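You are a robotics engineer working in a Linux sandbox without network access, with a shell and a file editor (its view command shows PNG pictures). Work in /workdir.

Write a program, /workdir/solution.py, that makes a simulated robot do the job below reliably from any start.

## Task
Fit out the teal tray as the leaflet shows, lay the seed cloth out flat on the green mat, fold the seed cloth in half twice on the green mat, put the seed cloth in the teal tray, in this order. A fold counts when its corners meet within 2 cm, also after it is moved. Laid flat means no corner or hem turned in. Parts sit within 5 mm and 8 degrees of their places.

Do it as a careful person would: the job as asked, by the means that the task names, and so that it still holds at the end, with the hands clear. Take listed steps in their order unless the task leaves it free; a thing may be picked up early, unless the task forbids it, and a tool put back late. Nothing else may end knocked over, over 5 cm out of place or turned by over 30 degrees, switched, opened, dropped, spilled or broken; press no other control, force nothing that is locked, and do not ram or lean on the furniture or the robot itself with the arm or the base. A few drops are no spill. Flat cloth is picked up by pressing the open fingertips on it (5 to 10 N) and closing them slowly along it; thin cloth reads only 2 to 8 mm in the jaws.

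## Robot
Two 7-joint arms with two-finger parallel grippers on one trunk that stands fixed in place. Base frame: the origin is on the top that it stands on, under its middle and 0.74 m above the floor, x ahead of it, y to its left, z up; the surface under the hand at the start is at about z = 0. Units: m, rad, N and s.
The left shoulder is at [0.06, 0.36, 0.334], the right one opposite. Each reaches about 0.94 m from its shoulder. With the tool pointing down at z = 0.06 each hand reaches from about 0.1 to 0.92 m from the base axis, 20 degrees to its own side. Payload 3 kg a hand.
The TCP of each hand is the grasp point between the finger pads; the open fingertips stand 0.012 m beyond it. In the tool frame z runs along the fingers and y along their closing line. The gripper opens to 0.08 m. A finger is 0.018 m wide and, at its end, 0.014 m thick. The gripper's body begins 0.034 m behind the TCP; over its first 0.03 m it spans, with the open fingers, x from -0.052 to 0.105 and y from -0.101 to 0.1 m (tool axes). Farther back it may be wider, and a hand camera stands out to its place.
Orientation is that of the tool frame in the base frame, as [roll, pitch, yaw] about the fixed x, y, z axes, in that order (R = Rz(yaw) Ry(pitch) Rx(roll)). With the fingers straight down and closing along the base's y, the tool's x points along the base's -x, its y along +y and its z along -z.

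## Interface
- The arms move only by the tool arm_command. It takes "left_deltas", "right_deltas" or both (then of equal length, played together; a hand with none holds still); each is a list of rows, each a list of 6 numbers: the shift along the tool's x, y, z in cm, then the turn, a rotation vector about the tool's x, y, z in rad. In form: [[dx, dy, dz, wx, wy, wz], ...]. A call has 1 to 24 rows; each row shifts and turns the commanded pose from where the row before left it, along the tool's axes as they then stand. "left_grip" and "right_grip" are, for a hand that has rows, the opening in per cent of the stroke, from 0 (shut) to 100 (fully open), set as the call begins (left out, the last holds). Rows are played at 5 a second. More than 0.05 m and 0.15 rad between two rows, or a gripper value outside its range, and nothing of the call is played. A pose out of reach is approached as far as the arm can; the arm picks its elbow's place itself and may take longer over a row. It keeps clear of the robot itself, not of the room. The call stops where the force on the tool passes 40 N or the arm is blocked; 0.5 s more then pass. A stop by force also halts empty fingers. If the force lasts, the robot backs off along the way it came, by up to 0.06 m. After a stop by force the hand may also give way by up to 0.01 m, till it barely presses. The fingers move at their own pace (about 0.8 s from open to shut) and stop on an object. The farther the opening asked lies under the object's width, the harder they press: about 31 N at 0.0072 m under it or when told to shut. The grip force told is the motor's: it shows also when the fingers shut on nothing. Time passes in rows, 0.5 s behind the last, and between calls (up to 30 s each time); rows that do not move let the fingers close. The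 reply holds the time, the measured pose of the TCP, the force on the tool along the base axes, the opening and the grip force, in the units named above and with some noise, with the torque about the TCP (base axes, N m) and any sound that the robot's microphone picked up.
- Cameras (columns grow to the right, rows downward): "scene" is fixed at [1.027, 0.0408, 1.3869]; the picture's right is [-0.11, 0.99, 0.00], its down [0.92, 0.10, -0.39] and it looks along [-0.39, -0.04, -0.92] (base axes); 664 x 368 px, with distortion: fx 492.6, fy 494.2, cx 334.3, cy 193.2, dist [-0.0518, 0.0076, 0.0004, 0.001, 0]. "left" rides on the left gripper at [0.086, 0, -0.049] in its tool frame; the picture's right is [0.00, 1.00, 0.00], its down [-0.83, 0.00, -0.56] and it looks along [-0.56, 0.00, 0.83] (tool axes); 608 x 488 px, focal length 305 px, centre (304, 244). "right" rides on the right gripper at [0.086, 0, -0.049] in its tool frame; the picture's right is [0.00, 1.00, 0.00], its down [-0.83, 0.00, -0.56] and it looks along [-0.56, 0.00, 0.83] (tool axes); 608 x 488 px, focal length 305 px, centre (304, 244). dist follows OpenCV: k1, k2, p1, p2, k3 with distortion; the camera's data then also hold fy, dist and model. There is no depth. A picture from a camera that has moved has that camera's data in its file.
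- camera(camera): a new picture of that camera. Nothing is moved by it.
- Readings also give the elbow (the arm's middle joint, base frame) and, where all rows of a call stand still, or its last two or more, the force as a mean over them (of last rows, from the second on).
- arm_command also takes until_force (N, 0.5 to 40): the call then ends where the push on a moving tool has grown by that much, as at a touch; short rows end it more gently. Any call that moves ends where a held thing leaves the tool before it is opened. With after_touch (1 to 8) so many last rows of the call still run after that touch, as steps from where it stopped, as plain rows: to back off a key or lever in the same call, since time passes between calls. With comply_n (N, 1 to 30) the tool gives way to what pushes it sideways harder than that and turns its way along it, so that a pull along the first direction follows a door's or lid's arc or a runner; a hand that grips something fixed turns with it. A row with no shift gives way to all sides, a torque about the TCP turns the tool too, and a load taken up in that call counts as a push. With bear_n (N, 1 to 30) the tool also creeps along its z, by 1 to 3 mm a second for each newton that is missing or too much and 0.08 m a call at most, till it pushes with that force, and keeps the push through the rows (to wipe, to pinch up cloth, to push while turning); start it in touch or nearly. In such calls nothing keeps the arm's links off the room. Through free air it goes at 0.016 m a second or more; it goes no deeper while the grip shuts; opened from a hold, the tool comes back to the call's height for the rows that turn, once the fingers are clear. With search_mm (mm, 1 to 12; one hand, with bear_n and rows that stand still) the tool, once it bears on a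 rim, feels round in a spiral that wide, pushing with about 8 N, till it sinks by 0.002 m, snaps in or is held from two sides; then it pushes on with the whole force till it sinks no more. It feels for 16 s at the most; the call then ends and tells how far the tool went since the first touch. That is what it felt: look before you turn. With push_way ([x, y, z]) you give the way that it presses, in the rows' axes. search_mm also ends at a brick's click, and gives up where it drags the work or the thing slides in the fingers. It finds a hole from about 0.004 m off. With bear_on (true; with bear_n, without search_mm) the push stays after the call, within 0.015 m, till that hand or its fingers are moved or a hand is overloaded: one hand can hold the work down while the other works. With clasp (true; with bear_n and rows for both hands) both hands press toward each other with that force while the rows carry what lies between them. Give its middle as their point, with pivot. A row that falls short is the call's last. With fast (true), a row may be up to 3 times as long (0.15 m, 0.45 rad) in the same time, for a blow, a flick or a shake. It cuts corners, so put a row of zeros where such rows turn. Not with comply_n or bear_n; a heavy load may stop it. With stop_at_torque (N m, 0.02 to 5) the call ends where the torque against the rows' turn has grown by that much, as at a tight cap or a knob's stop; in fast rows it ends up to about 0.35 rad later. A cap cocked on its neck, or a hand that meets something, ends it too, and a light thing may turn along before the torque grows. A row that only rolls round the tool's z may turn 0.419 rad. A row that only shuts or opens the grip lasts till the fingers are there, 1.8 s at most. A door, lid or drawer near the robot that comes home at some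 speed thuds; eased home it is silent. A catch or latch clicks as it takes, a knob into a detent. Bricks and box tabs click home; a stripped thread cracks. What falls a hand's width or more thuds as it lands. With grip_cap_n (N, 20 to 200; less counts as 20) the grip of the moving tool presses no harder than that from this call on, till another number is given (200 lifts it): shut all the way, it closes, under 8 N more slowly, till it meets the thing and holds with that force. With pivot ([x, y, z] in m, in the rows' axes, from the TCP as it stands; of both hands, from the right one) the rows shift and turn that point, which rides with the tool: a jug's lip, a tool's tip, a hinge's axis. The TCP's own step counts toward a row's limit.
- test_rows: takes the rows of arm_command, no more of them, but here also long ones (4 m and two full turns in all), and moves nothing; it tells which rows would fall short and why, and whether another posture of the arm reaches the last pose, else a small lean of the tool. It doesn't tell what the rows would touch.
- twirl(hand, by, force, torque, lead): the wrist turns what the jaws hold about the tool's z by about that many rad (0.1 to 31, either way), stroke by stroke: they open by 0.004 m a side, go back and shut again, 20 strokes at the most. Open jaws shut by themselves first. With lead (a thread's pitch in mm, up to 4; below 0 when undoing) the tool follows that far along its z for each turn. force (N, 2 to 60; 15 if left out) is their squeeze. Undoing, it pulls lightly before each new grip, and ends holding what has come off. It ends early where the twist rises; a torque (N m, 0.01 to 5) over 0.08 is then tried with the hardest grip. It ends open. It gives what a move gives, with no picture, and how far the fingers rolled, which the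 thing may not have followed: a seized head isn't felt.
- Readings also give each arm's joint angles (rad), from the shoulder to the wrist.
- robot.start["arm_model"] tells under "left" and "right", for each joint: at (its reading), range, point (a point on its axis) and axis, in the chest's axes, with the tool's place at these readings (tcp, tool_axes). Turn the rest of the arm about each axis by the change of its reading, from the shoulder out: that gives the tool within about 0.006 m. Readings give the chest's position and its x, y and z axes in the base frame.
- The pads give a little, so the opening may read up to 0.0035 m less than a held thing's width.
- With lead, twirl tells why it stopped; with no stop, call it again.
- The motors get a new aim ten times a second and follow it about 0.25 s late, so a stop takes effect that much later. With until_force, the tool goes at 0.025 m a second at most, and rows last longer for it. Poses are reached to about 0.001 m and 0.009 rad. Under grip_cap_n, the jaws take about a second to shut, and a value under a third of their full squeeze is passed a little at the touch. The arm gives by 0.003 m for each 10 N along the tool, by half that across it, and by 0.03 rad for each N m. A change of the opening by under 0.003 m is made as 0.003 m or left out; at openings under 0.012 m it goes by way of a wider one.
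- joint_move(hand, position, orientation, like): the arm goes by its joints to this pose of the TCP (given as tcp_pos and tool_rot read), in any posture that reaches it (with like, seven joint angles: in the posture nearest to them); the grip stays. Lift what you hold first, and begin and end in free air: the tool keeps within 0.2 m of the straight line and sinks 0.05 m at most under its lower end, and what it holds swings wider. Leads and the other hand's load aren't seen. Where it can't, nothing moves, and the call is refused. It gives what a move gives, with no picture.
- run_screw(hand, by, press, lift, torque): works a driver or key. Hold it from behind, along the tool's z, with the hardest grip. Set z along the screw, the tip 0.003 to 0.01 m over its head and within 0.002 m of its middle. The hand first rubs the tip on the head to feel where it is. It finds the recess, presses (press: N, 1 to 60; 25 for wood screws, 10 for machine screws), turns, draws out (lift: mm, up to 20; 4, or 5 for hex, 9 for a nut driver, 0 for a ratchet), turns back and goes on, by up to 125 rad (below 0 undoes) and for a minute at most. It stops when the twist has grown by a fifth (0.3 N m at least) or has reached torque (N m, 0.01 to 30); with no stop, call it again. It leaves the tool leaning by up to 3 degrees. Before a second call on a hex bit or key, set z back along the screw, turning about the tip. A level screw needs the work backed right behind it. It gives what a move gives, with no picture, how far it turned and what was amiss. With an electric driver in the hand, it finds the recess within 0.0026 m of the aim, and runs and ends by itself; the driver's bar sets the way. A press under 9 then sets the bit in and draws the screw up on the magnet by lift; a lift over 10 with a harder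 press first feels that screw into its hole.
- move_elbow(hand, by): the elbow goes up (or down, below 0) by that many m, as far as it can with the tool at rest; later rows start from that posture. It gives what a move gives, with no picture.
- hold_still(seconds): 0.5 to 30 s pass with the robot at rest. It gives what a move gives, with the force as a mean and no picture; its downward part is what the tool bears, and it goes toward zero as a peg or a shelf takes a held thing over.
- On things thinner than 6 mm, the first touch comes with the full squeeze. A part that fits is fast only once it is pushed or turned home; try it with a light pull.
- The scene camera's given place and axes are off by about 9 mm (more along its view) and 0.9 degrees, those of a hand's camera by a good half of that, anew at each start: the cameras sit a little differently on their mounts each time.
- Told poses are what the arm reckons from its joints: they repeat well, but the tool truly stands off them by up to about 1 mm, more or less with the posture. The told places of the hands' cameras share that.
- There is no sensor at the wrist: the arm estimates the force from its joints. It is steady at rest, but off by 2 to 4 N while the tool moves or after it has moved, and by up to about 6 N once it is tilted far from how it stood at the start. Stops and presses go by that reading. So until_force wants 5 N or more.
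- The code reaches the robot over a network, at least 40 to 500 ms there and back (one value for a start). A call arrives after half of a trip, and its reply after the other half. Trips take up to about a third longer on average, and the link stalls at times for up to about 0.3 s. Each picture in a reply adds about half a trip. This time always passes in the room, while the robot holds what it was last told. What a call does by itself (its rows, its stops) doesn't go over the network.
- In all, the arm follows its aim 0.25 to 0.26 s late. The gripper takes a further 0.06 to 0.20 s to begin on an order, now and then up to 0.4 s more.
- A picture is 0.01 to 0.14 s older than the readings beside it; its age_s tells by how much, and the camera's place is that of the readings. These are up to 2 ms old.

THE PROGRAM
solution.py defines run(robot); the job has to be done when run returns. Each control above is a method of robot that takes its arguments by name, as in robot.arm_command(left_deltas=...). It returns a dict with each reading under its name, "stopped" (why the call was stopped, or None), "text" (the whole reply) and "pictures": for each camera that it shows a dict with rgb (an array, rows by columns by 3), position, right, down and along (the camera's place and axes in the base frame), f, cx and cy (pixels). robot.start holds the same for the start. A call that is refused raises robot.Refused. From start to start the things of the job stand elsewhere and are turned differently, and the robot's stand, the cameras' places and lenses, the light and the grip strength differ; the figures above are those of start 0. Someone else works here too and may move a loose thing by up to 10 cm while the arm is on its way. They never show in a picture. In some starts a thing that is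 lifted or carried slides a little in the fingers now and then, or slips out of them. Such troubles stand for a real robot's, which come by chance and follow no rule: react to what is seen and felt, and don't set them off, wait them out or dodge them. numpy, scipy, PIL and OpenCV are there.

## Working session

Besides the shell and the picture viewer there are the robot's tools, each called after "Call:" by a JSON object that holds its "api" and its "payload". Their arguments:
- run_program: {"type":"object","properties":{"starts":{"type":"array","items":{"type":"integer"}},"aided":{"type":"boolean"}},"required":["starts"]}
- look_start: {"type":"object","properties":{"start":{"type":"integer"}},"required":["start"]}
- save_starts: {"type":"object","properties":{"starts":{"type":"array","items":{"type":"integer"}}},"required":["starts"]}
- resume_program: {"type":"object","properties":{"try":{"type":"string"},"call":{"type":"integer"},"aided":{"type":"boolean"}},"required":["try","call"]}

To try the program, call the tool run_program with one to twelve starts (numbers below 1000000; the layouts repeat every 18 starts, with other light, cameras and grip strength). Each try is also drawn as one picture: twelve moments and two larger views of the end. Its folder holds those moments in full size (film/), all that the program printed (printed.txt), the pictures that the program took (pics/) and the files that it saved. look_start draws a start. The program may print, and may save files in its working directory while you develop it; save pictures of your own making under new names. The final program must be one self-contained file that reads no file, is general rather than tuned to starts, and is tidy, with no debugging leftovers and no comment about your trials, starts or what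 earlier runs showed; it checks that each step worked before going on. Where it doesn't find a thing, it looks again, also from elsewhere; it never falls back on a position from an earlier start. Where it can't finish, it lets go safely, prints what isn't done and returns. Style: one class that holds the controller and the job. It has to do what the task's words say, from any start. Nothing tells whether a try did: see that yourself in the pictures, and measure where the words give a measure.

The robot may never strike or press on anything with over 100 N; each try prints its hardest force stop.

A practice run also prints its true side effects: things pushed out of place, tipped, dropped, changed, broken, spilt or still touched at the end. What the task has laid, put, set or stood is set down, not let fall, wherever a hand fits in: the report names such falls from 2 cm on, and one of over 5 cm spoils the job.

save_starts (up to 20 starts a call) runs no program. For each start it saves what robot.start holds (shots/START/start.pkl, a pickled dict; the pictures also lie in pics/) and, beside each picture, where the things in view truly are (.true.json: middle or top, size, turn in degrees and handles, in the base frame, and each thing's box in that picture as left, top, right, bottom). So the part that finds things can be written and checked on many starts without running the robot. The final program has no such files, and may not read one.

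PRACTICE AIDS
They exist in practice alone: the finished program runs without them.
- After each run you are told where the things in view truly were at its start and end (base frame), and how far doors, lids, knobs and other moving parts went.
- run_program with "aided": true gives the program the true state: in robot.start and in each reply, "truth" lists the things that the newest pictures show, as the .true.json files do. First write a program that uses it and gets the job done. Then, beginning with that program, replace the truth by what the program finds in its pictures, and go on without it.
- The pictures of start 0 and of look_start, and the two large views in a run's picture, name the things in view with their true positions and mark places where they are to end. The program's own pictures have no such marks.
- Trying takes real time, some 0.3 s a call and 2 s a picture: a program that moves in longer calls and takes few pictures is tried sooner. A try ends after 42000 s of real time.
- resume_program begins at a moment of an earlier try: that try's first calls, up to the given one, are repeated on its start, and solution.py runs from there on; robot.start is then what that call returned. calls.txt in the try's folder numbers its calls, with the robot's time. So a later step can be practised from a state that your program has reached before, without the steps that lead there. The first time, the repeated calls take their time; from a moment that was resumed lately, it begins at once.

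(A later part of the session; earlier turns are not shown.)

```bash
cd /workdir && cat src/g_cloth.py
```

```text
    # ------------------------------------------------------------ handling the cloth

    def watch_pose(self, hand):
        return camera_pose(self.mat[:2] + [0.0, 0.2 * SIDE[hand]], 0.41, -SIDE[hand] * np.pi / 2, -0.05)

    def rest_pose(self, hand):
        return pose(self.mat[:2] + [-0.05, 0.38 * SIDE[hand]], 0.3, -SIDE[hand] * np.pi / 2)

    def see_cloth(self):
        self.move({hand: self.watch_pose(hand) for hand in HANDS}, opening=STROKE)
        views = [self.look(hand) for hand in HANDS]
        self.unwind()
        self.leaflet = locate_leaflet(views, self.mat) or self.leaflet
        edge = cloth_outline(views, self.mat, self.leaflet)
        if edge is None:
            raise Trouble("the cloth was not found")
        return edge

    def can_pinch(self, hand, grip):
        on_table = np.abs(grip.pose[1] - self.mat[1]) < 0.2 and grip.pose[0] < self.mat[0] + 0.21
        return on_table and in_reach(hand, grip.pose) and self.room_at(grip.pose, grip.opening) > 0.003

    def grips_at(self, hand, edge, tip):
        """The ways in which a hand can pinch a tip of the cloth, each with a cost."""
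        grips = []
        for sign in (1, -1):
            near, hem, far = edge[(tip.index + sign * np.array([4, 10, 22])) % len(edge)]
            inward = sign * left_of(unit(far - near))
            width = chord(edge, hem, inward)
            for yaw in heading(far - near) + np.pi * np.arange(-2, 3):
                grips.append((0.0, hem_grip(hem, inward, yaw) if width > 0.03 else
                              plain_grip(hem + inward * width / 2, yaw, 0.046)))
        for yaw in heading(tip.inward) + np.pi * np.arange(-2, 3):
            grips.append((0.5 * (tip.angle > 75), plain_grip(tip.point + 0.022 * tip.inward, yaw, 0.046)))
        return [(cost + sum(0.6 for p in self.misses if np.linalg.norm((p - grip.pose)[:4] * [1, 1, 0, 0.03]) < 0.012), grip)
                for cost, grip in grips if self.can_pinch(hand, grip)]

    def press(self, poses, force, **openings):
        """Bring the fingertips down from just above their poses until they press on the cloth."""
        self.move(poses, step=0.013, **openings)
        self.stay(poses, 6, bear_n=force)
        LOG('pressed', self)

    def pinch(self, grips, force=8):
        """Press the open fingertips on the cloth, close them along it and lift a little."""
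        idle = {hand: [self.rest_pose(hand)] * 2 for hand in HANDS if hand not in grips}
        openings = {hand + "_grip": 100 * grip.opening / STROKE for hand, grip in grips.items()}
        self.move({**idle, **{hand: [raised(grip.pose, 0.15), raised(grip.pose, 0.025)] for hand, grip in grips.items()}},
                  **openings)
        self.press({hand: grip.pose for hand, grip in grips.items()}, force)
        self.move({hand: shifted(self.aim[hand], grip.follow) for hand, grip in grips.items()},
                  step=0.0112, rest=2, opening=0.0, bear_n=force)
        LOG('pinch', self)
        self.move({hand: raised(self.aim[hand], 0.015) for hand in grips}, opening=0.0, rest=1)
        LOG('lifted', self)
        missed = [grip.pose for hand, grip in grips.items() if not self.holds(hand)]
        if missed:
            self.misses += missed
            self.let_go(grips)
        return not missed

    def let_go(self, hands, lift=0.1):
        self.stay(hands, 1, opening=0.03)
        self.move({hand: raised(self.aim[hand], lift) for hand in hands}, rest=1)

    def sweep(self, strokes):
        """Smooth hems outwards: the inner finger pins the cloth while the opening jaws slide the outer one off it."""
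        self.move({hand: raised(stroke.pose, 0.03) for hand, stroke in strokes.items()}, opening=0.0)
        self.press({hand: stroke.pose for hand, stroke in strokes.items()}, 6)
        for opening in (STROKE / 2, STROKE):
            self.move({hand: shifted(self.aim[hand], stroke.follow / 2) for hand, stroke in strokes.items()},
                      step=0.0101, rest=1, opening=opening, bear_n=6)
        LOG('swept', self)
        self.move({hand: raised(self.aim[hand], 0.04) for hand in strokes}, rest=1)

    # ------------------------------------------------------------ laying the cloth flat

    def choose_tip(self, edge):
        """The grip for one hand on the tip that sticks out most."""
        options = [(cost - 12 * np.linalg.norm(tip.point - edge.mean(0)) - 4 * tip.point[0] + 0.01 * tip.angle
                    + 0.4 * (way(grip.pose[3]) @ tip.inward < 0) + 0.1 * abs(grip.pose[3] + SIDE[hand] * 2.3)
                    - SIDE[hand] * self.mat[1], hand, grip)
                   for tip in cloth_tips(edge) for hand in HANDS for cost, grip in self.grips_at(hand, edge, tip)]
        if not options:
            raise Trouble("no part of the cloth can be reached")
        _, hand, grip = min(options, key=lambda option: option[0])
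        return {hand: grip}

    def choose_pair(self, edge, held):
        """The grips for both hands on the most promising two tips, or None."""
        pairs = [(pair_worth(edge, a, b, held), a, b) for a, b in combinations(cloth_tips(edge), 2)]
        best, choice = 0.25, None
        for worth, a, b in sorted(pairs, key=lambda pair: -pair[0]):
            for on_left, on_right in ((a, b), (b, a)) if worth > best else ():
                swing = wrap(np.pi / 2 - heading(on_left.point - on_right.point))
                for (cost_l, left), (cost_r, right) in product(self.grips_at("left", edge, on_left),
                                                               self.grips_at("right", edge, on_right)):
                    askew = abs(left.pose[3] + swing + np.pi / 2) + abs(right.pose[3] + swing - np.pi / 2)
                    score = worth - 0.3 * (cost_l + cost_r) - 0.07 * askew - 0.03 * abs(swing)
                    if score > best and abs(swing) < 2.0 and min(
                            gap_between(shifted(left.pose, k * left.follow), shifted(right.pose, k * right.follow))
                            for k in (0, 1)) > 0.015:
                        best, choice = score, {"left": left, "right": right}
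        return choice

    def trail(self, hand):
        """Let the cloth hang from one hand, and trail it across the mat; returns where it was let go."""
        side, mat = SIDE[hand], self.mat[:2]
        other = "right" if hand == "left" else "left"
        yaw = -side * 2.3
        self.move({other: self.rest_pose(other)})
        start = mat + [-0.17, -0.17 * side]
        start = shoulder(hand) + unit(start - shoulder(hand)) * min(np.linalg.norm(start - shoulder(hand)), 0.64)
        end = mat + [0.145, 0.14 * side]
        self.carry({hand: [raised(self.aim[hand], 0.04), pose(mat + [-0.05, 0.0], 0.32, yaw), pose(start, 0.44, yaw)]}, rest=3)
        self.carry({hand: [pose(end + 0.15 * (start - end), 0.05, yaw), pose(end, 0.028, yaw)]}, step=0.03)
        self.let_go([hand])
        return [end]

    def spread(self):
        """Let the cloth hang taut between both hands, and trail it across the mat; returns where it was let go."""
        left, right = self.aim["left"], self.aim["right"]
        middle, span = (left[:2] + right[:2]) / 2, np.linalg.norm(left[:2] - right[:2])
        start = heading(left - right)
        swing = wrap(np.pi / 2 - start)
        askew = {hand: np.clip(self.aim[hand][3] + swing + SIDE[hand] * np.pi / 2, -1.5, 1.5) for hand in HANDS}

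        def line(ahead, z, width, share):
            return {hand: pose(self.mat[:2] + [ahead, SIDE[hand] * width / 2], z,
                               share * askew[hand] - SIDE[hand] * np.pi / 2) for hand in HANDS}

        share = next((k for k in (1.0, 0.7, 0.4) if gap_between(*line(0.0, 0.4, span, k).values()) > 0.03), 0.0)
        top = line(-0.12, 0.40, span, share)
        self.carry({hand: [pose(middle + k * (self.mat[:2] + [-0.12, 0.0] - middle) + SIDE[hand] * span / 2 * way(start + k * swing),
                                0.03 + 0.37 * k ** 0.7, self.aim[hand][3] + k * (top[hand][3] - self.aim[hand][3]))
                           for k in (0.03, 0.25, 0.5, 0.75, 1.0)] for hand in HANDS})
        LOG('up', self)
        self.carry(line(-0.12, 0.40, CLOTH + 0.02, share), step=0.01, until_force=5)
        LOG('stretched', self)
        span = self.aim["left"][1] - self.aim["right"][1] - 0.006
        if span > CLOTH + 0.008:
            raise Slip("the hands hold opposite corners")
        self.carry(line(-0.245, 0.40, span, share), step=0.025, rest=3)
        self.carry({hand: [line(ahead, z, span, share)[hand] for ahead, z in ((-0.24, 0.39), (-0.225, 0.37), (0.09, 0.045))]
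                    for hand in HANDS}, step=0.03)
        self.carry(line(0.135, 0.018, span, share), step=0.015)
        LOG('laid', self)
        held = [self.aim[hand][:2] for hand in HANDS]
        self.let_go(HANDS, 0.04)
        if span > CLOTH - 0.07:
            self.sweep({hand: stroke_to(point + [HEM_DEPTH, 0.0], way(0.0), -SIDE[hand] * np.pi / 2) for hand, point in zip(HANDS, held)})
        self.rise(HANDS)
        return held

    def lay_flat(self):
        """Open the cloth out pass by pass; returns its outline once it lies flat."""
        held, areas = [], []
        for _ in range(PASSES):
            edge = self.see_cloth()
            if lies_flat(edge):
                SHOW(self, edge, {}, 'FLAT')
                return edge
            areas.append(area_of(edge) / CLOTH ** 2)
            stuck = len(areas) > 2 and max(areas[-3:]) < min(0.65, areas[-3] + 0.05)
            grips = self.choose_pair(edge, held) if areas[-1] > 0.19 and not stuck else None
            grips = grips or self.choose_tip(edge)
            SHOW(self, edge, {h: g.pose for h, g in grips.items()})
            if not self.pinch(grips):
                continue
            self.misses = []
            try:
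                held = self.spread() if len(grips) == 2 else self.trail(*grips)
            except Slip:
                LOG('slip', self)
                held = self.recover_cloth()
            if len(held) < 2:
                areas = []
        raise Trouble("the cloth would not lie flat")

    def recover_cloth(self):
        """After a slip, trail the cloth out with a hand that still holds it."""
        holding = sorted((hand for hand in HANDS if self.holds(hand) and self.width(hand) < 0.02), key=self.width)
        if holding:
            self.stay([hand for hand in HANDS if hand != holding[0]], 1, opening=STROKE)
            try:
                return self.trail(holding[0])
            except Slip:
                pass
        self.let_go(HANDS)
        return []

    # ------------------------------------------------------------ folding the cloth

    def fold(self, edge, facing, asides, layers, place):
        """Take the hem that faces one way and lay it on the opposite one.

        Each hand takes it so far to the left of its middle; before that, the cloth's middle is drawn to a place.
        """
        corners = four_corners(edge)
        near, far = hem_of(corners, facing), hem_of(corners, facing + np.pi)
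        far.facing -= np.pi
        length = np.linalg.norm(near.middle - far.middle)

        def line(hem, inside, z):
            return {hand: pose(hem.middle - inside * way(hem.facing) + aside * left_of(way(hem.facing)), TIP + z,
                               hem.facing - SIDE[hand] * np.pi / 2) for hand, aside in asides.items()}

        def through(*stops):
            return {hand: [stop[hand] for stop in stops] for hand in asides}

        grips = {hand: hem_grip(p[:2], -way(near.facing), p[3], thickness=LAYER * (layers - 1)) for hand, p in line(near, 0.0, 0.0).items()}
        SHOW(self, edge, {h: g.pose for h, g in grips.items()}, 'fold')
        if not self.pinch(grips):
            return False
        CN(self, 'pinched', facing)
        if place is not None:
            near = SimpleNamespace(middle=place + length / 2 * way(facing), facing=facing)
            self.carry(line(near, HEM_DEPTH, 0.02), step=0.015)
        flap = length / 2 - HEM_DEPTH
        self.carry(through(*(line(near, length / 2 - (flap - 0.004) * np.cos(a), 0.85 * flap * np.sin(a) + 0.005)
                             for a in np.radians((30, 60, 90, 112, 135)))), step=0.02, rest=1)
        reached = np.mean([self.aim[hand][:2] for hand in asides], 0)
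        views = [self.look(hand) for hand in asides]
        part = cloth_outline(views, self.mat, self.leaflet, (reached - 0.035 * way(near.facing), -way(near.facing)))
        far = hem_of(four_corners(part), near.facing + np.pi)
        far.facing -= np.pi
        NOTE('   far', np.round(far.middle * 1000), round(far.facing, 3), round(far.length, 3), 'near', np.round(near.middle * 1000), round(near.facing, 3))
        CN(self, 'over', facing, False)
        self.carry(through(line(far, -HEM_DEPTH - 0.012, 0.04), line(far, -HEM_DEPTH, 0.003 + 2 * layers * LAYER)), step=0.012, rest=1)
        LOG('laid', self); CN(self, 'laid', facing)
        self.let_go(asides, 0.04)
        CN(self, 'open', facing); SNAP(self, 'open', asides)
        self.sweep({hand: stroke_to(p[:2], -way(far.facing), p[3]) for hand, p in line(far, 0.0, 0.0).items()})
        CN(self, 'swept', facing)
        self.rise(HANDS)
        return True

    # ------------------------------------------------------------ putting the cloth in the tray

    def stow(self, edge):
        """Take the folded cloth by its spine, which faces the tray, and draw it in over the rim."""
        hand = "left"
        spine = hem_of(four_corners(edge), np.pi / 2)
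        outward = way(spine.facing)
        near = edge[np.abs(cross(outward, edge - spine.middle)) < 0.015] - spine.middle
        grip = hem_grip(spine.middle + (near @ outward).max() * outward, -outward, spine.facing - np.pi / 2,
                        SPINE_DEPTH, SPINE_OPENING, 0.0045)
        if not self.pinch({hand: grip}, 10):
            return
        CN(self, 'spine')

        def in_tray(across, z):
            return beside(self.tray, (0.008, across), TIP + z)

        start = shifted(raised(self.aim[hand], 0.03), 0.03 * outward)
        self.carry({hand: [start, in_tray(-0.16, 0.055)]}, step=0.015)
        CN(self, 'turned')
        self.carry({hand: [in_tray(-0.08, 0.055), in_tray(-0.02, 0.048), in_tray(0.027, 0.027)]}, step=0.015)
        LOG('stowed', self); CN(self, 'stowed')
        self.move({hand: in_tray(0.057, 0.027)}, step=0.008, opening=SPINE_OPENING, rest=1)
        self.move({hand: raised(self.aim[hand], 0.14)})
```

```bash
cd /workdir && cat src/d_cloth_vision.py src/b_vision.py
```

```text
# ---------------------------------------------------------------- the cloth

def pale_mask(rgb):
    """Cream cloth and paper, as against the grey table, the mat, wood and the tray."""
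    red, blue = chroma(rgb, 1.0)
    bright = cv2.GaussianBlur(rgb, (0, 0), 1.0).min(-1) > 232
    return (bright | ((blue - red > 0.07) & (blue - red < 0.34))) & (red < 0.08)


def locate_leaflet(views, mat):
    """The line of the leaflet's foot, as its outward normal and its distance along that, or None."""
    grid = table_grid(mat[:2] + [-0.36, -0.26], mat[:2] + [-0.08, 0.26], 0.002)
    falls = []
    for view in views:
        light = hide_fingers(view, np.log(cv2.GaussianBlur(view.rgb[..., 0], (0, 0), 1.0) + 4))
        light = sample(light, project(view, at(grid, 0.0)), np.nan)
        falls.append(np.clip((light[:-4] - light[4:]) / 0.15, -1, 1))
    fall = np.nan_to_num(np.fmin.reduce(falls))
    points = grid[2:-2]
    off_mat_edge = np.abs((points - mat[:2]) @ way(mat[2]) + mat[3] / 2) > 0.007
    points, fall = points[(fall > 0.3) & off_mat_edge], fall[(fall > 0.3) & off_mat_edge]
    lines = []
    for angle in np.radians(np.arange(-35, 35.1, 0.5)):
        votes = np.convolve(np.histogram(points @ way(angle), 250, (0.1, 0.6), weights=fall)[0], np.ones(4), "same")
        lines.append((votes.max(), angle, 0.104 + 0.002 * votes.argmax()))
    votes, angle, depth = max(lines)
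    return SimpleNamespace(normal=way(angle), depth=depth) if votes > 200 else None


def cloth_outline(views, mat, leaflet, beyond=None):
    """The outline of the cloth on the table, anticlockwise in 2 mm steps, or None.

    With beyond, a point and a direction, only the part that lies ahead of that point counts.
    """
    grid = table_grid(mat[:2] - [0.26, 0.32], mat[:2] + [0.22, 0.32], 0.001)
    on_mat = np.abs((grid - mat[:2]) @ turned(mat[2])[:2, :2]).max(-1) < mat[3] / 2 - 0.003
    maps = []
    for view in views:
        pixels = project(view, at(grid, 0.002))
        smooth = cv2.GaussianBlur(view.rgb, (0, 0), 0.7)
        redness = hide_fingers(view, (smooth[..., 0] + 4) / (smooth[..., 1] + 4))
        over_mat = np.clip((sample(redness, pixels, np.nan) - 0.80) / 0.24, 0, 1)
        over_table = sample(hide_fingers(view, pale_mask(view.rgb)), pixels, np.nan)
        maps.append(np.where(on_mat, over_mat, over_table))
    maps = np.array(maps)
    cloth = (np.nan_to_num(maps, nan=1.0).min(0) > 0.5) & np.isfinite(maps).any(0)
    if leaflet is not None:
        cloth &= grid @ leaflet.normal > leaflet.depth + 0.004
    if beyond is not None:
        cloth &= (grid - beyond[0]) @ beyond[1] > 0
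    cloth = cv2.morphologyEx(cloth.astype(np.uint8), cv2.MORPH_CLOSE, np.ones((3, 3)))
    cloth = cv2.morphologyEx(cloth, cv2.MORPH_OPEN, np.ones((4, 4)), anchor=(1, 1))
    count, labels = cv2.connectedComponents(cloth)
    if count < 2:
        return None
    edge = contour_of(labels == 1 + np.bincount(labels[on_mat], minlength=count)[1:].argmax(), grid)
    if abs(area_of(edge)) < 0.002:
        return None
    edge = edge if area_of(edge) > 0 else edge[::-1]
    edge = np.mean([np.roll(edge, k, 0) for k in (-1, 0, 1)], 0)
    run = np.append(0, np.cumsum(np.linalg.norm(np.roll(edge, -1, 0) - edge, axis=1)))
    steps = np.linspace(0, run[-1], round(run[-1] / 0.002), endpoint=False)
    return np.column_stack([np.interp(steps, run, np.append(edge[:, k], edge[0, k])) for k in (0, 1)])


def inner_angles(edge, span):
    ahead, behind = np.roll(edge, -span, 0) - edge, np.roll(edge, span, 0) - edge
    return np.degrees(np.arctan2(cross(ahead, behind), (ahead * behind).sum(1)) % (2 * np.pi))


def cloth_tips(edge):
    """The outline's pointed places, each with how much it looks like a free corner of the cloth."""
    fine, coarse = inner_angles(edge, 8), inner_angles(edge, 17)
    mean = 0.6 * fine + 0.4 * coarse
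    lowest = np.min([np.roll(mean, k) for k in range(-9, 10)], 0)
    tips = []
    for k in np.flatnonzero((mean <= lowest) & (mean < 158)):
        inward = unit(unit(edge[(k + 14) % len(edge)] - edge[k]) + unit(edge[k - 14] - edge[k]))
        square = np.exp(-((fine[k] - 96) / 16) ** 2 - ((coarse[k] - 92) / 13) ** 2)
        sharp = 0.45 / (1 + np.exp((min(fine[k], coarse[k]) - 100) / 8))
        tips.append(SimpleNamespace(index=k, point=edge[k], inward=inward, angle=mean[k],
                                    corner=max(square, sharp, 0.03)))
    return tips


def hem_between(edge, a, b):
    """How far the outline strays from the straight line between two of its tips."""
    if (b.index - a.index) % len(edge) > len(edge) / 2:
        a, b = b, a
    part = np.roll(edge, -a.index, 0)[:(b.index - a.index) % len(edge) + 1]
    return np.abs(cross(unit(b.point - a.point), part - a.point)).max()




def four_corners(edge):
    """The corners of a roughly rectangular outline, anticlockwise."""
    turn = np.radians(cv2.minAreaRect(edge.astype(np.float32))[2])
    return np.array([edge[np.argmax(edge @ way(turn + (k + 0.5) * np.pi / 2))] for k in range(4)])


def shape_of(edge):
    """An outline as a quadrangle: its sides, its bluntest corner and its deepest dent."""
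    corners = four_corners(edge)
    sides = np.roll(corners, -1, 0) - corners
    inside = np.min([cross(unit(side), edge - corner) for corner, side in zip(corners, sides)], 0)
    angles = inner_angles(edge, 8)[[np.argmin(np.linalg.norm(edge - corner, axis=1)) for corner in corners]]
    return SimpleNamespace(corners=corners, sides=np.linalg.norm(sides, axis=1), bluntest=angles.max(),
                           dent=inside.max(), bulge=-inside.min(), area=area_of(edge) / CLOTH ** 2)


def lies_flat(edge):
    shape = shape_of(edge)
    return shape.area > 0.94 and shape.sides.min() > 0.955 * CLOTH and shape.bluntest < 120 and shape.dent < 0.012


def end_of(corners, direction):
    """The two corners that lie farthest in a direction, the left one first."""
    pair = corners[np.argsort(corners @ direction)[2:]]
    return pair[np.argsort(-pair @ left_of(direction))]


def hem_of(corners, facing):
    """The side of a quadrangle that faces about one way: its middle, its length and the way it truly faces."""
    left, right = end_of(corners, way(facing))
    return SimpleNamespace(middle=(left + right) / 2, length=np.linalg.norm(left - right),
                           facing=facing + wrap(heading(left - right) - np.pi / 2 - facing))


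def chord(edge, point, direction):
    """How far the cloth reaches from a point of its outline, up to 6 cm."""
    polygon = edge.astype(np.float32)
    return next((d for d in np.arange(0.008, 0.06, 0.002)
                 if cv2.pointPolygonTest(polygon, tuple(map(float, point + d * direction)), False) < 0), 0.06)


def pair_worth(edge, a, b, held):
    """How much stretching the cloth between two tips promises, given where it was last let go.

    The best is two neighbouring corners, the next best a corner and a far point of its hem. The
    tip that trailed last is a corner, and the line to it from a single held point a diagonal.
    """
    span = np.linalg.norm(a.point - b.point)
    if not 0.13 < span < 1.07 * CLOTH:
        return 0.0
    corner, was_held, aside = [a.corner, b.corner], [False, False], 1.0
    if len(held):
        away = np.linalg.norm(edge - held[0], axis=1) if len(held) == 1 else np.abs(cross(unit(held[0] - held[1]), edge - held[1]))
        for k, tip in enumerate((a, b)):
            trailing = np.clip(1 - (away.max() - away[tip.index]) / 0.06, 0, 1)
            was_held[k] = away[tip.index] < 0.045
            corner[k] = 0.6 * corner[k] if was_held[k] else max(corner[k], 0.9 * trailing * (tip.angle < 125))
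        if len(held) == 1:
            axis = unit(edge[away.argmax()] - held[0])
            aside = np.clip(max(abs(cross(axis, tip.point - held[0])) for tip in (a, b)) / 0.08, 0.1, 1)
    straight = np.exp(-(hem_between(edge, a, b) / 0.018) ** 2)
    neighbours = corner[0] * corner[1] * np.exp(-((span - CLOTH) / 0.05) ** 2)
    worth = min(span / CLOTH, 1) * (0.25 + max(corner)) * (0.55 + 0.45 * straight) + neighbours + 0.3 * min(corner)
    return worth * aside * (0.3 if all(was_held) else 1.0)
# ---------------------------------------------------------------- pictures

def make_view(picture, hand, opening):
    """A pinhole view: the picture, and its camera's place and axes as the robot tells them."""
    rgb = np.asarray(picture["rgb"], np.float32)
    f, cx, cy = picture["f"], picture["cx"], picture["cy"]
    if picture.get("dist") is not None:
        lens = np.array([[f, 0, cx], [0, picture.get("fy", f), cy], [0, 0, 1.0]])
        ideal = np.array([[f, 0, cx], [0, f, cy], [0, 0, 1.0]])
        rgb = cv2.undistort(rgb, lens, np.asarray(picture["dist"], float), None, ideal)
    axes = Rotation.from_matrix(np.column_stack([picture[k] for k in ("right", "down", "along")]))
    return SimpleNamespace(hand=hand, opening=opening, rgb=rgb, place=np.asarray(picture["position"], float),
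                           axes=axes.as_matrix(), f=f, centre=np.array([cx, cy], float))


def remounted(view, offset):
    """The view with its camera shifted and turned in its own axes."""
    return SimpleNamespace(**{**vars(view), "place": view.place + view.axes @ offset[:3],
                              "axes": view.axes @ Rotation.from_rotvec(offset[3:]).as_matrix()})


def seen_from_hand(view, p):
    """The view in the upright axes of a hand at a pose."""
    axes = tool_axes(p) @ FLIP
    return SimpleNamespace(**{**vars(view), "place": (view.place - p[:3]) @ axes, "axes": axes.T @ view.axes})


def project(view, points):
    local = (np.asarray(points, float) - view.place) @ view.axes
    return view.centre + view.f * local[..., :2] / np.maximum(local[..., 2:], 1e-4)


def on_plane(view, pixels, z=0.0):
    """Where the rays of some pixels meet a level plane."""
    rays = at((np.asarray(pixels, float) - view.centre) / view.f, 1.0) @ view.axes.T
    return view.place + rays * (z - view.place[2]) / np.minimum(rays[..., 2:], -1e-3)


def sample(image, pixels, fill=0.0):
    pixels = np.clip(pixels, -1e4, 1e4).astype(np.float32)
    return cv2.remap(image, pixels[..., 0], pixels[..., 1], cv2.INTER_LINEAR,
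                     borderMode=cv2.BORDER_CONSTANT, borderValue=(fill,) * 4)


def chroma(rgb, blur=1.0):
    """log(G/R) and log(G/B): colour without brightness."""
    logs = np.log(cv2.GaussianBlur(rgb, (0, 0), blur) + 4.0)
    return logs[..., 1] - logs[..., 0], logs[..., 1] - logs[..., 2]


def mat_mask(rgb):
    red, blue = chroma(rgb, 1.5)
    return (red > 0.1) & (red + blue > 0.25) & (red - blue < 0.46)


def finger_mask(view):
    """The part of a hand's picture where its own fingers can be."""
    v, u = np.indices(view.rgb.shape[:2])
    below = (v - view.centre[1]) / view.f
    rise = ramp(below, 0.3, 0.8)
    aside = np.abs(u - view.centre[0]) / view.f * (0.095 - 0.045 * rise) - view.opening / 2
    return (below > 0.22) & (aside > -0.017) & (aside < 0.022 + 0.008 * rise)


def table_grid(low, high, pitch):
    """The places of the cells of a map of the table."""
    axes = [np.arange(a, b, pitch) for a, b in zip(low, high)]
    return np.stack(np.meshgrid(*axes, indexing="ij"), -1)


def contour_of(mask, grid):
    """The outline of a map's largest patch, in metres, or None."""
    found = cv2.findContours(mask.astype(np.uint8), cv2.RETR_EXTERNAL, cv2.CHAIN_APPROX_NONE)[0]
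    if not found:
        return None
    cells = max(found, key=cv2.contourArea)[:, 0]
    return grid[cells[:, 1], cells[:, 0]]


def area_of(polygon):
    return 0.5 * float(cross(polygon, np.roll(polygon, -1, 0)).sum())


def find_edges(view, image, points, tangents, outward, reach, least):
    """Look across a model's edges for the steepest outward fall of an image (NaN is unseen).

    Returns the pixels found, the edges' normals in the picture, which points found one and which are in view.
    """
    pixels = project(view, points)
    along = unit(project(view, points + 1e-3 * tangents) - pixels)
    normals = along[:, ::-1] * [1, -1]
    normals *= np.sign(((project(view, points + 1e-3 * outward) - pixels) * normals).sum(1))[:, None]
    steps = np.arange(-reach - 2, reach + 2.01, 0.5)
    line = pixels[:, None] + steps[:, None] * normals[:, None]
    profile = np.mean([sample(image, line + k * along[:, None], np.nan) for k in (-2, -1, 0, 1, 2)], 0)
    seen = np.isfinite(profile).all(1)
    profile = cv2.GaussianBlur(np.nan_to_num(profile), (7, 1), 1.2, borderType=cv2.BORDER_REPLICATE)
    fall = profile[:, :-6] - profile[:, 6:]
    best = fall[:, 1:-1].argmax(1) + 1
    before, peak, after = (fall[np.arange(len(best)), best + k] for k in (-1, 0, 1))
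    shift = np.clip(0.5 * (before - after) / np.minimum(before - 2 * peak + after, -1e-9), -1, 1)
    found = seen & (peak > least) & (peak >= np.maximum(before, after))
    return pixels + (steps[best + 3] + 0.5 * shift)[:, None] * normals, normals, found, seen


def fit_edges(model, params, guess, slack, images, reach, least):
    """One round of fitting a model's edges to pictures, looking so many pixels to either side.

    model(params) lists (view, points, tangents, outward) for each image; slack is how far each
    parameter may well be from the guess. Returns the parameters and the share of edge that fits.
    """
    hits = [find_edges(view, image, *edges, reach, least) for (view, *edges), image in zip(model(params), images)]

    def misses(trial):
        return np.concatenate([((project(view, points) - pixels) * normals).sum(1)[found]
                               for (view, points, *_), (pixels, normals, found, _) in zip(model(trial), hits)])

    params = least_squares(lambda trial: np.append(misses(trial), (trial - guess) / slack), params,
                           x_scale=slack, loss="cauchy", f_scale=max(0.5, reach / 4), max_nfev=25).x
    return params, np.sum(np.abs(misses(params)) < 1.2) / max(20, sum(seen.sum() for *_, seen in hits))


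def hide_fingers(view, image):
    return np.where(finger_mask(view), np.nan, image).astype(np.float32)


# ---------------------------------------------------------------- the mat and the cameras' mounts

def locate_mat(views):
    """The mat's middle, turn and size, roughly, or None."""
    grid = table_grid((0.15, -0.6), (0.9, 0.6), 0.003)
    green = np.any([sample(mat_mask(v.rgb).astype(np.float32), project(v, at(grid, 0.0))) > 0.5 for v in views], 0)
    edge = contour_of(cv2.morphologyEx(green.astype(np.uint8), cv2.MORPH_OPEN, np.ones((7, 7))), grid)
    if edge is None or abs(area_of(edge)) < 0.06:
        return None
    centre, size, degrees = cv2.minAreaRect(edge.astype(np.float32))
    return np.array([*centre, wrap(np.radians(degrees), np.pi / 2), np.mean(size)])


def calibrate(views, mat):
    """Find the mat and how each hand's camera truly sits, from views of the mat's edges."""
    gains = {}
    for hand in HANDS:
        green = np.vstack([v.rgb[mat_mask(v.rgb)] for v in views if v.hand == hand])
        logs = np.log(np.median(green, 0) + 4.0)
        red, blue = logs[1] - logs[[0, 2]] - MAT_CHROMA
        gains[hand] = np.exp([red, 0.0, blue]).astype(np.float32)
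    images = []
    for view in views:
        rgb = view.rgb * gains[view.hand]
        red, blue = chroma(rgb)
        greenness = (rgb[..., 1] - 0.5 * (rgb[..., 0] + rgb[..., 2])) / np.median(rgb[mat_mask(rgb)][:, 1])
        other = cv2.dilate(((red > 0.5) | (red < -0.13)).astype(np.uint8), np.ones((3, 3))) > 0
        images.append(hide_fingers(view, np.where(other, np.nan, greenness)))

    def model(params):
        edges = outline(rectangle(params[12:14], params[14], params[15], params[16]), 40, 0.01)
        mounts = dict(zip(HANDS, params[:12].reshape(2, 6)))
        return [(remounted(view, mounts[view.hand]), *edges) for view in views]

    params = guess = np.array([0.0] * 12 + [*mat, mat[3]])
    for reach in (16, 8, 3, 2):
        params, share = fit_edges(model, params, guess, ([0.006] * 3 + [0.012] * 3) * 2 + [0.05] * 5, images, reach, 0.05)
    mounts = dict(zip(HANDS, params[:12].reshape(2, 6)))
    return gains, mounts, np.append(params[12:15], params[15:].mean()), share
```

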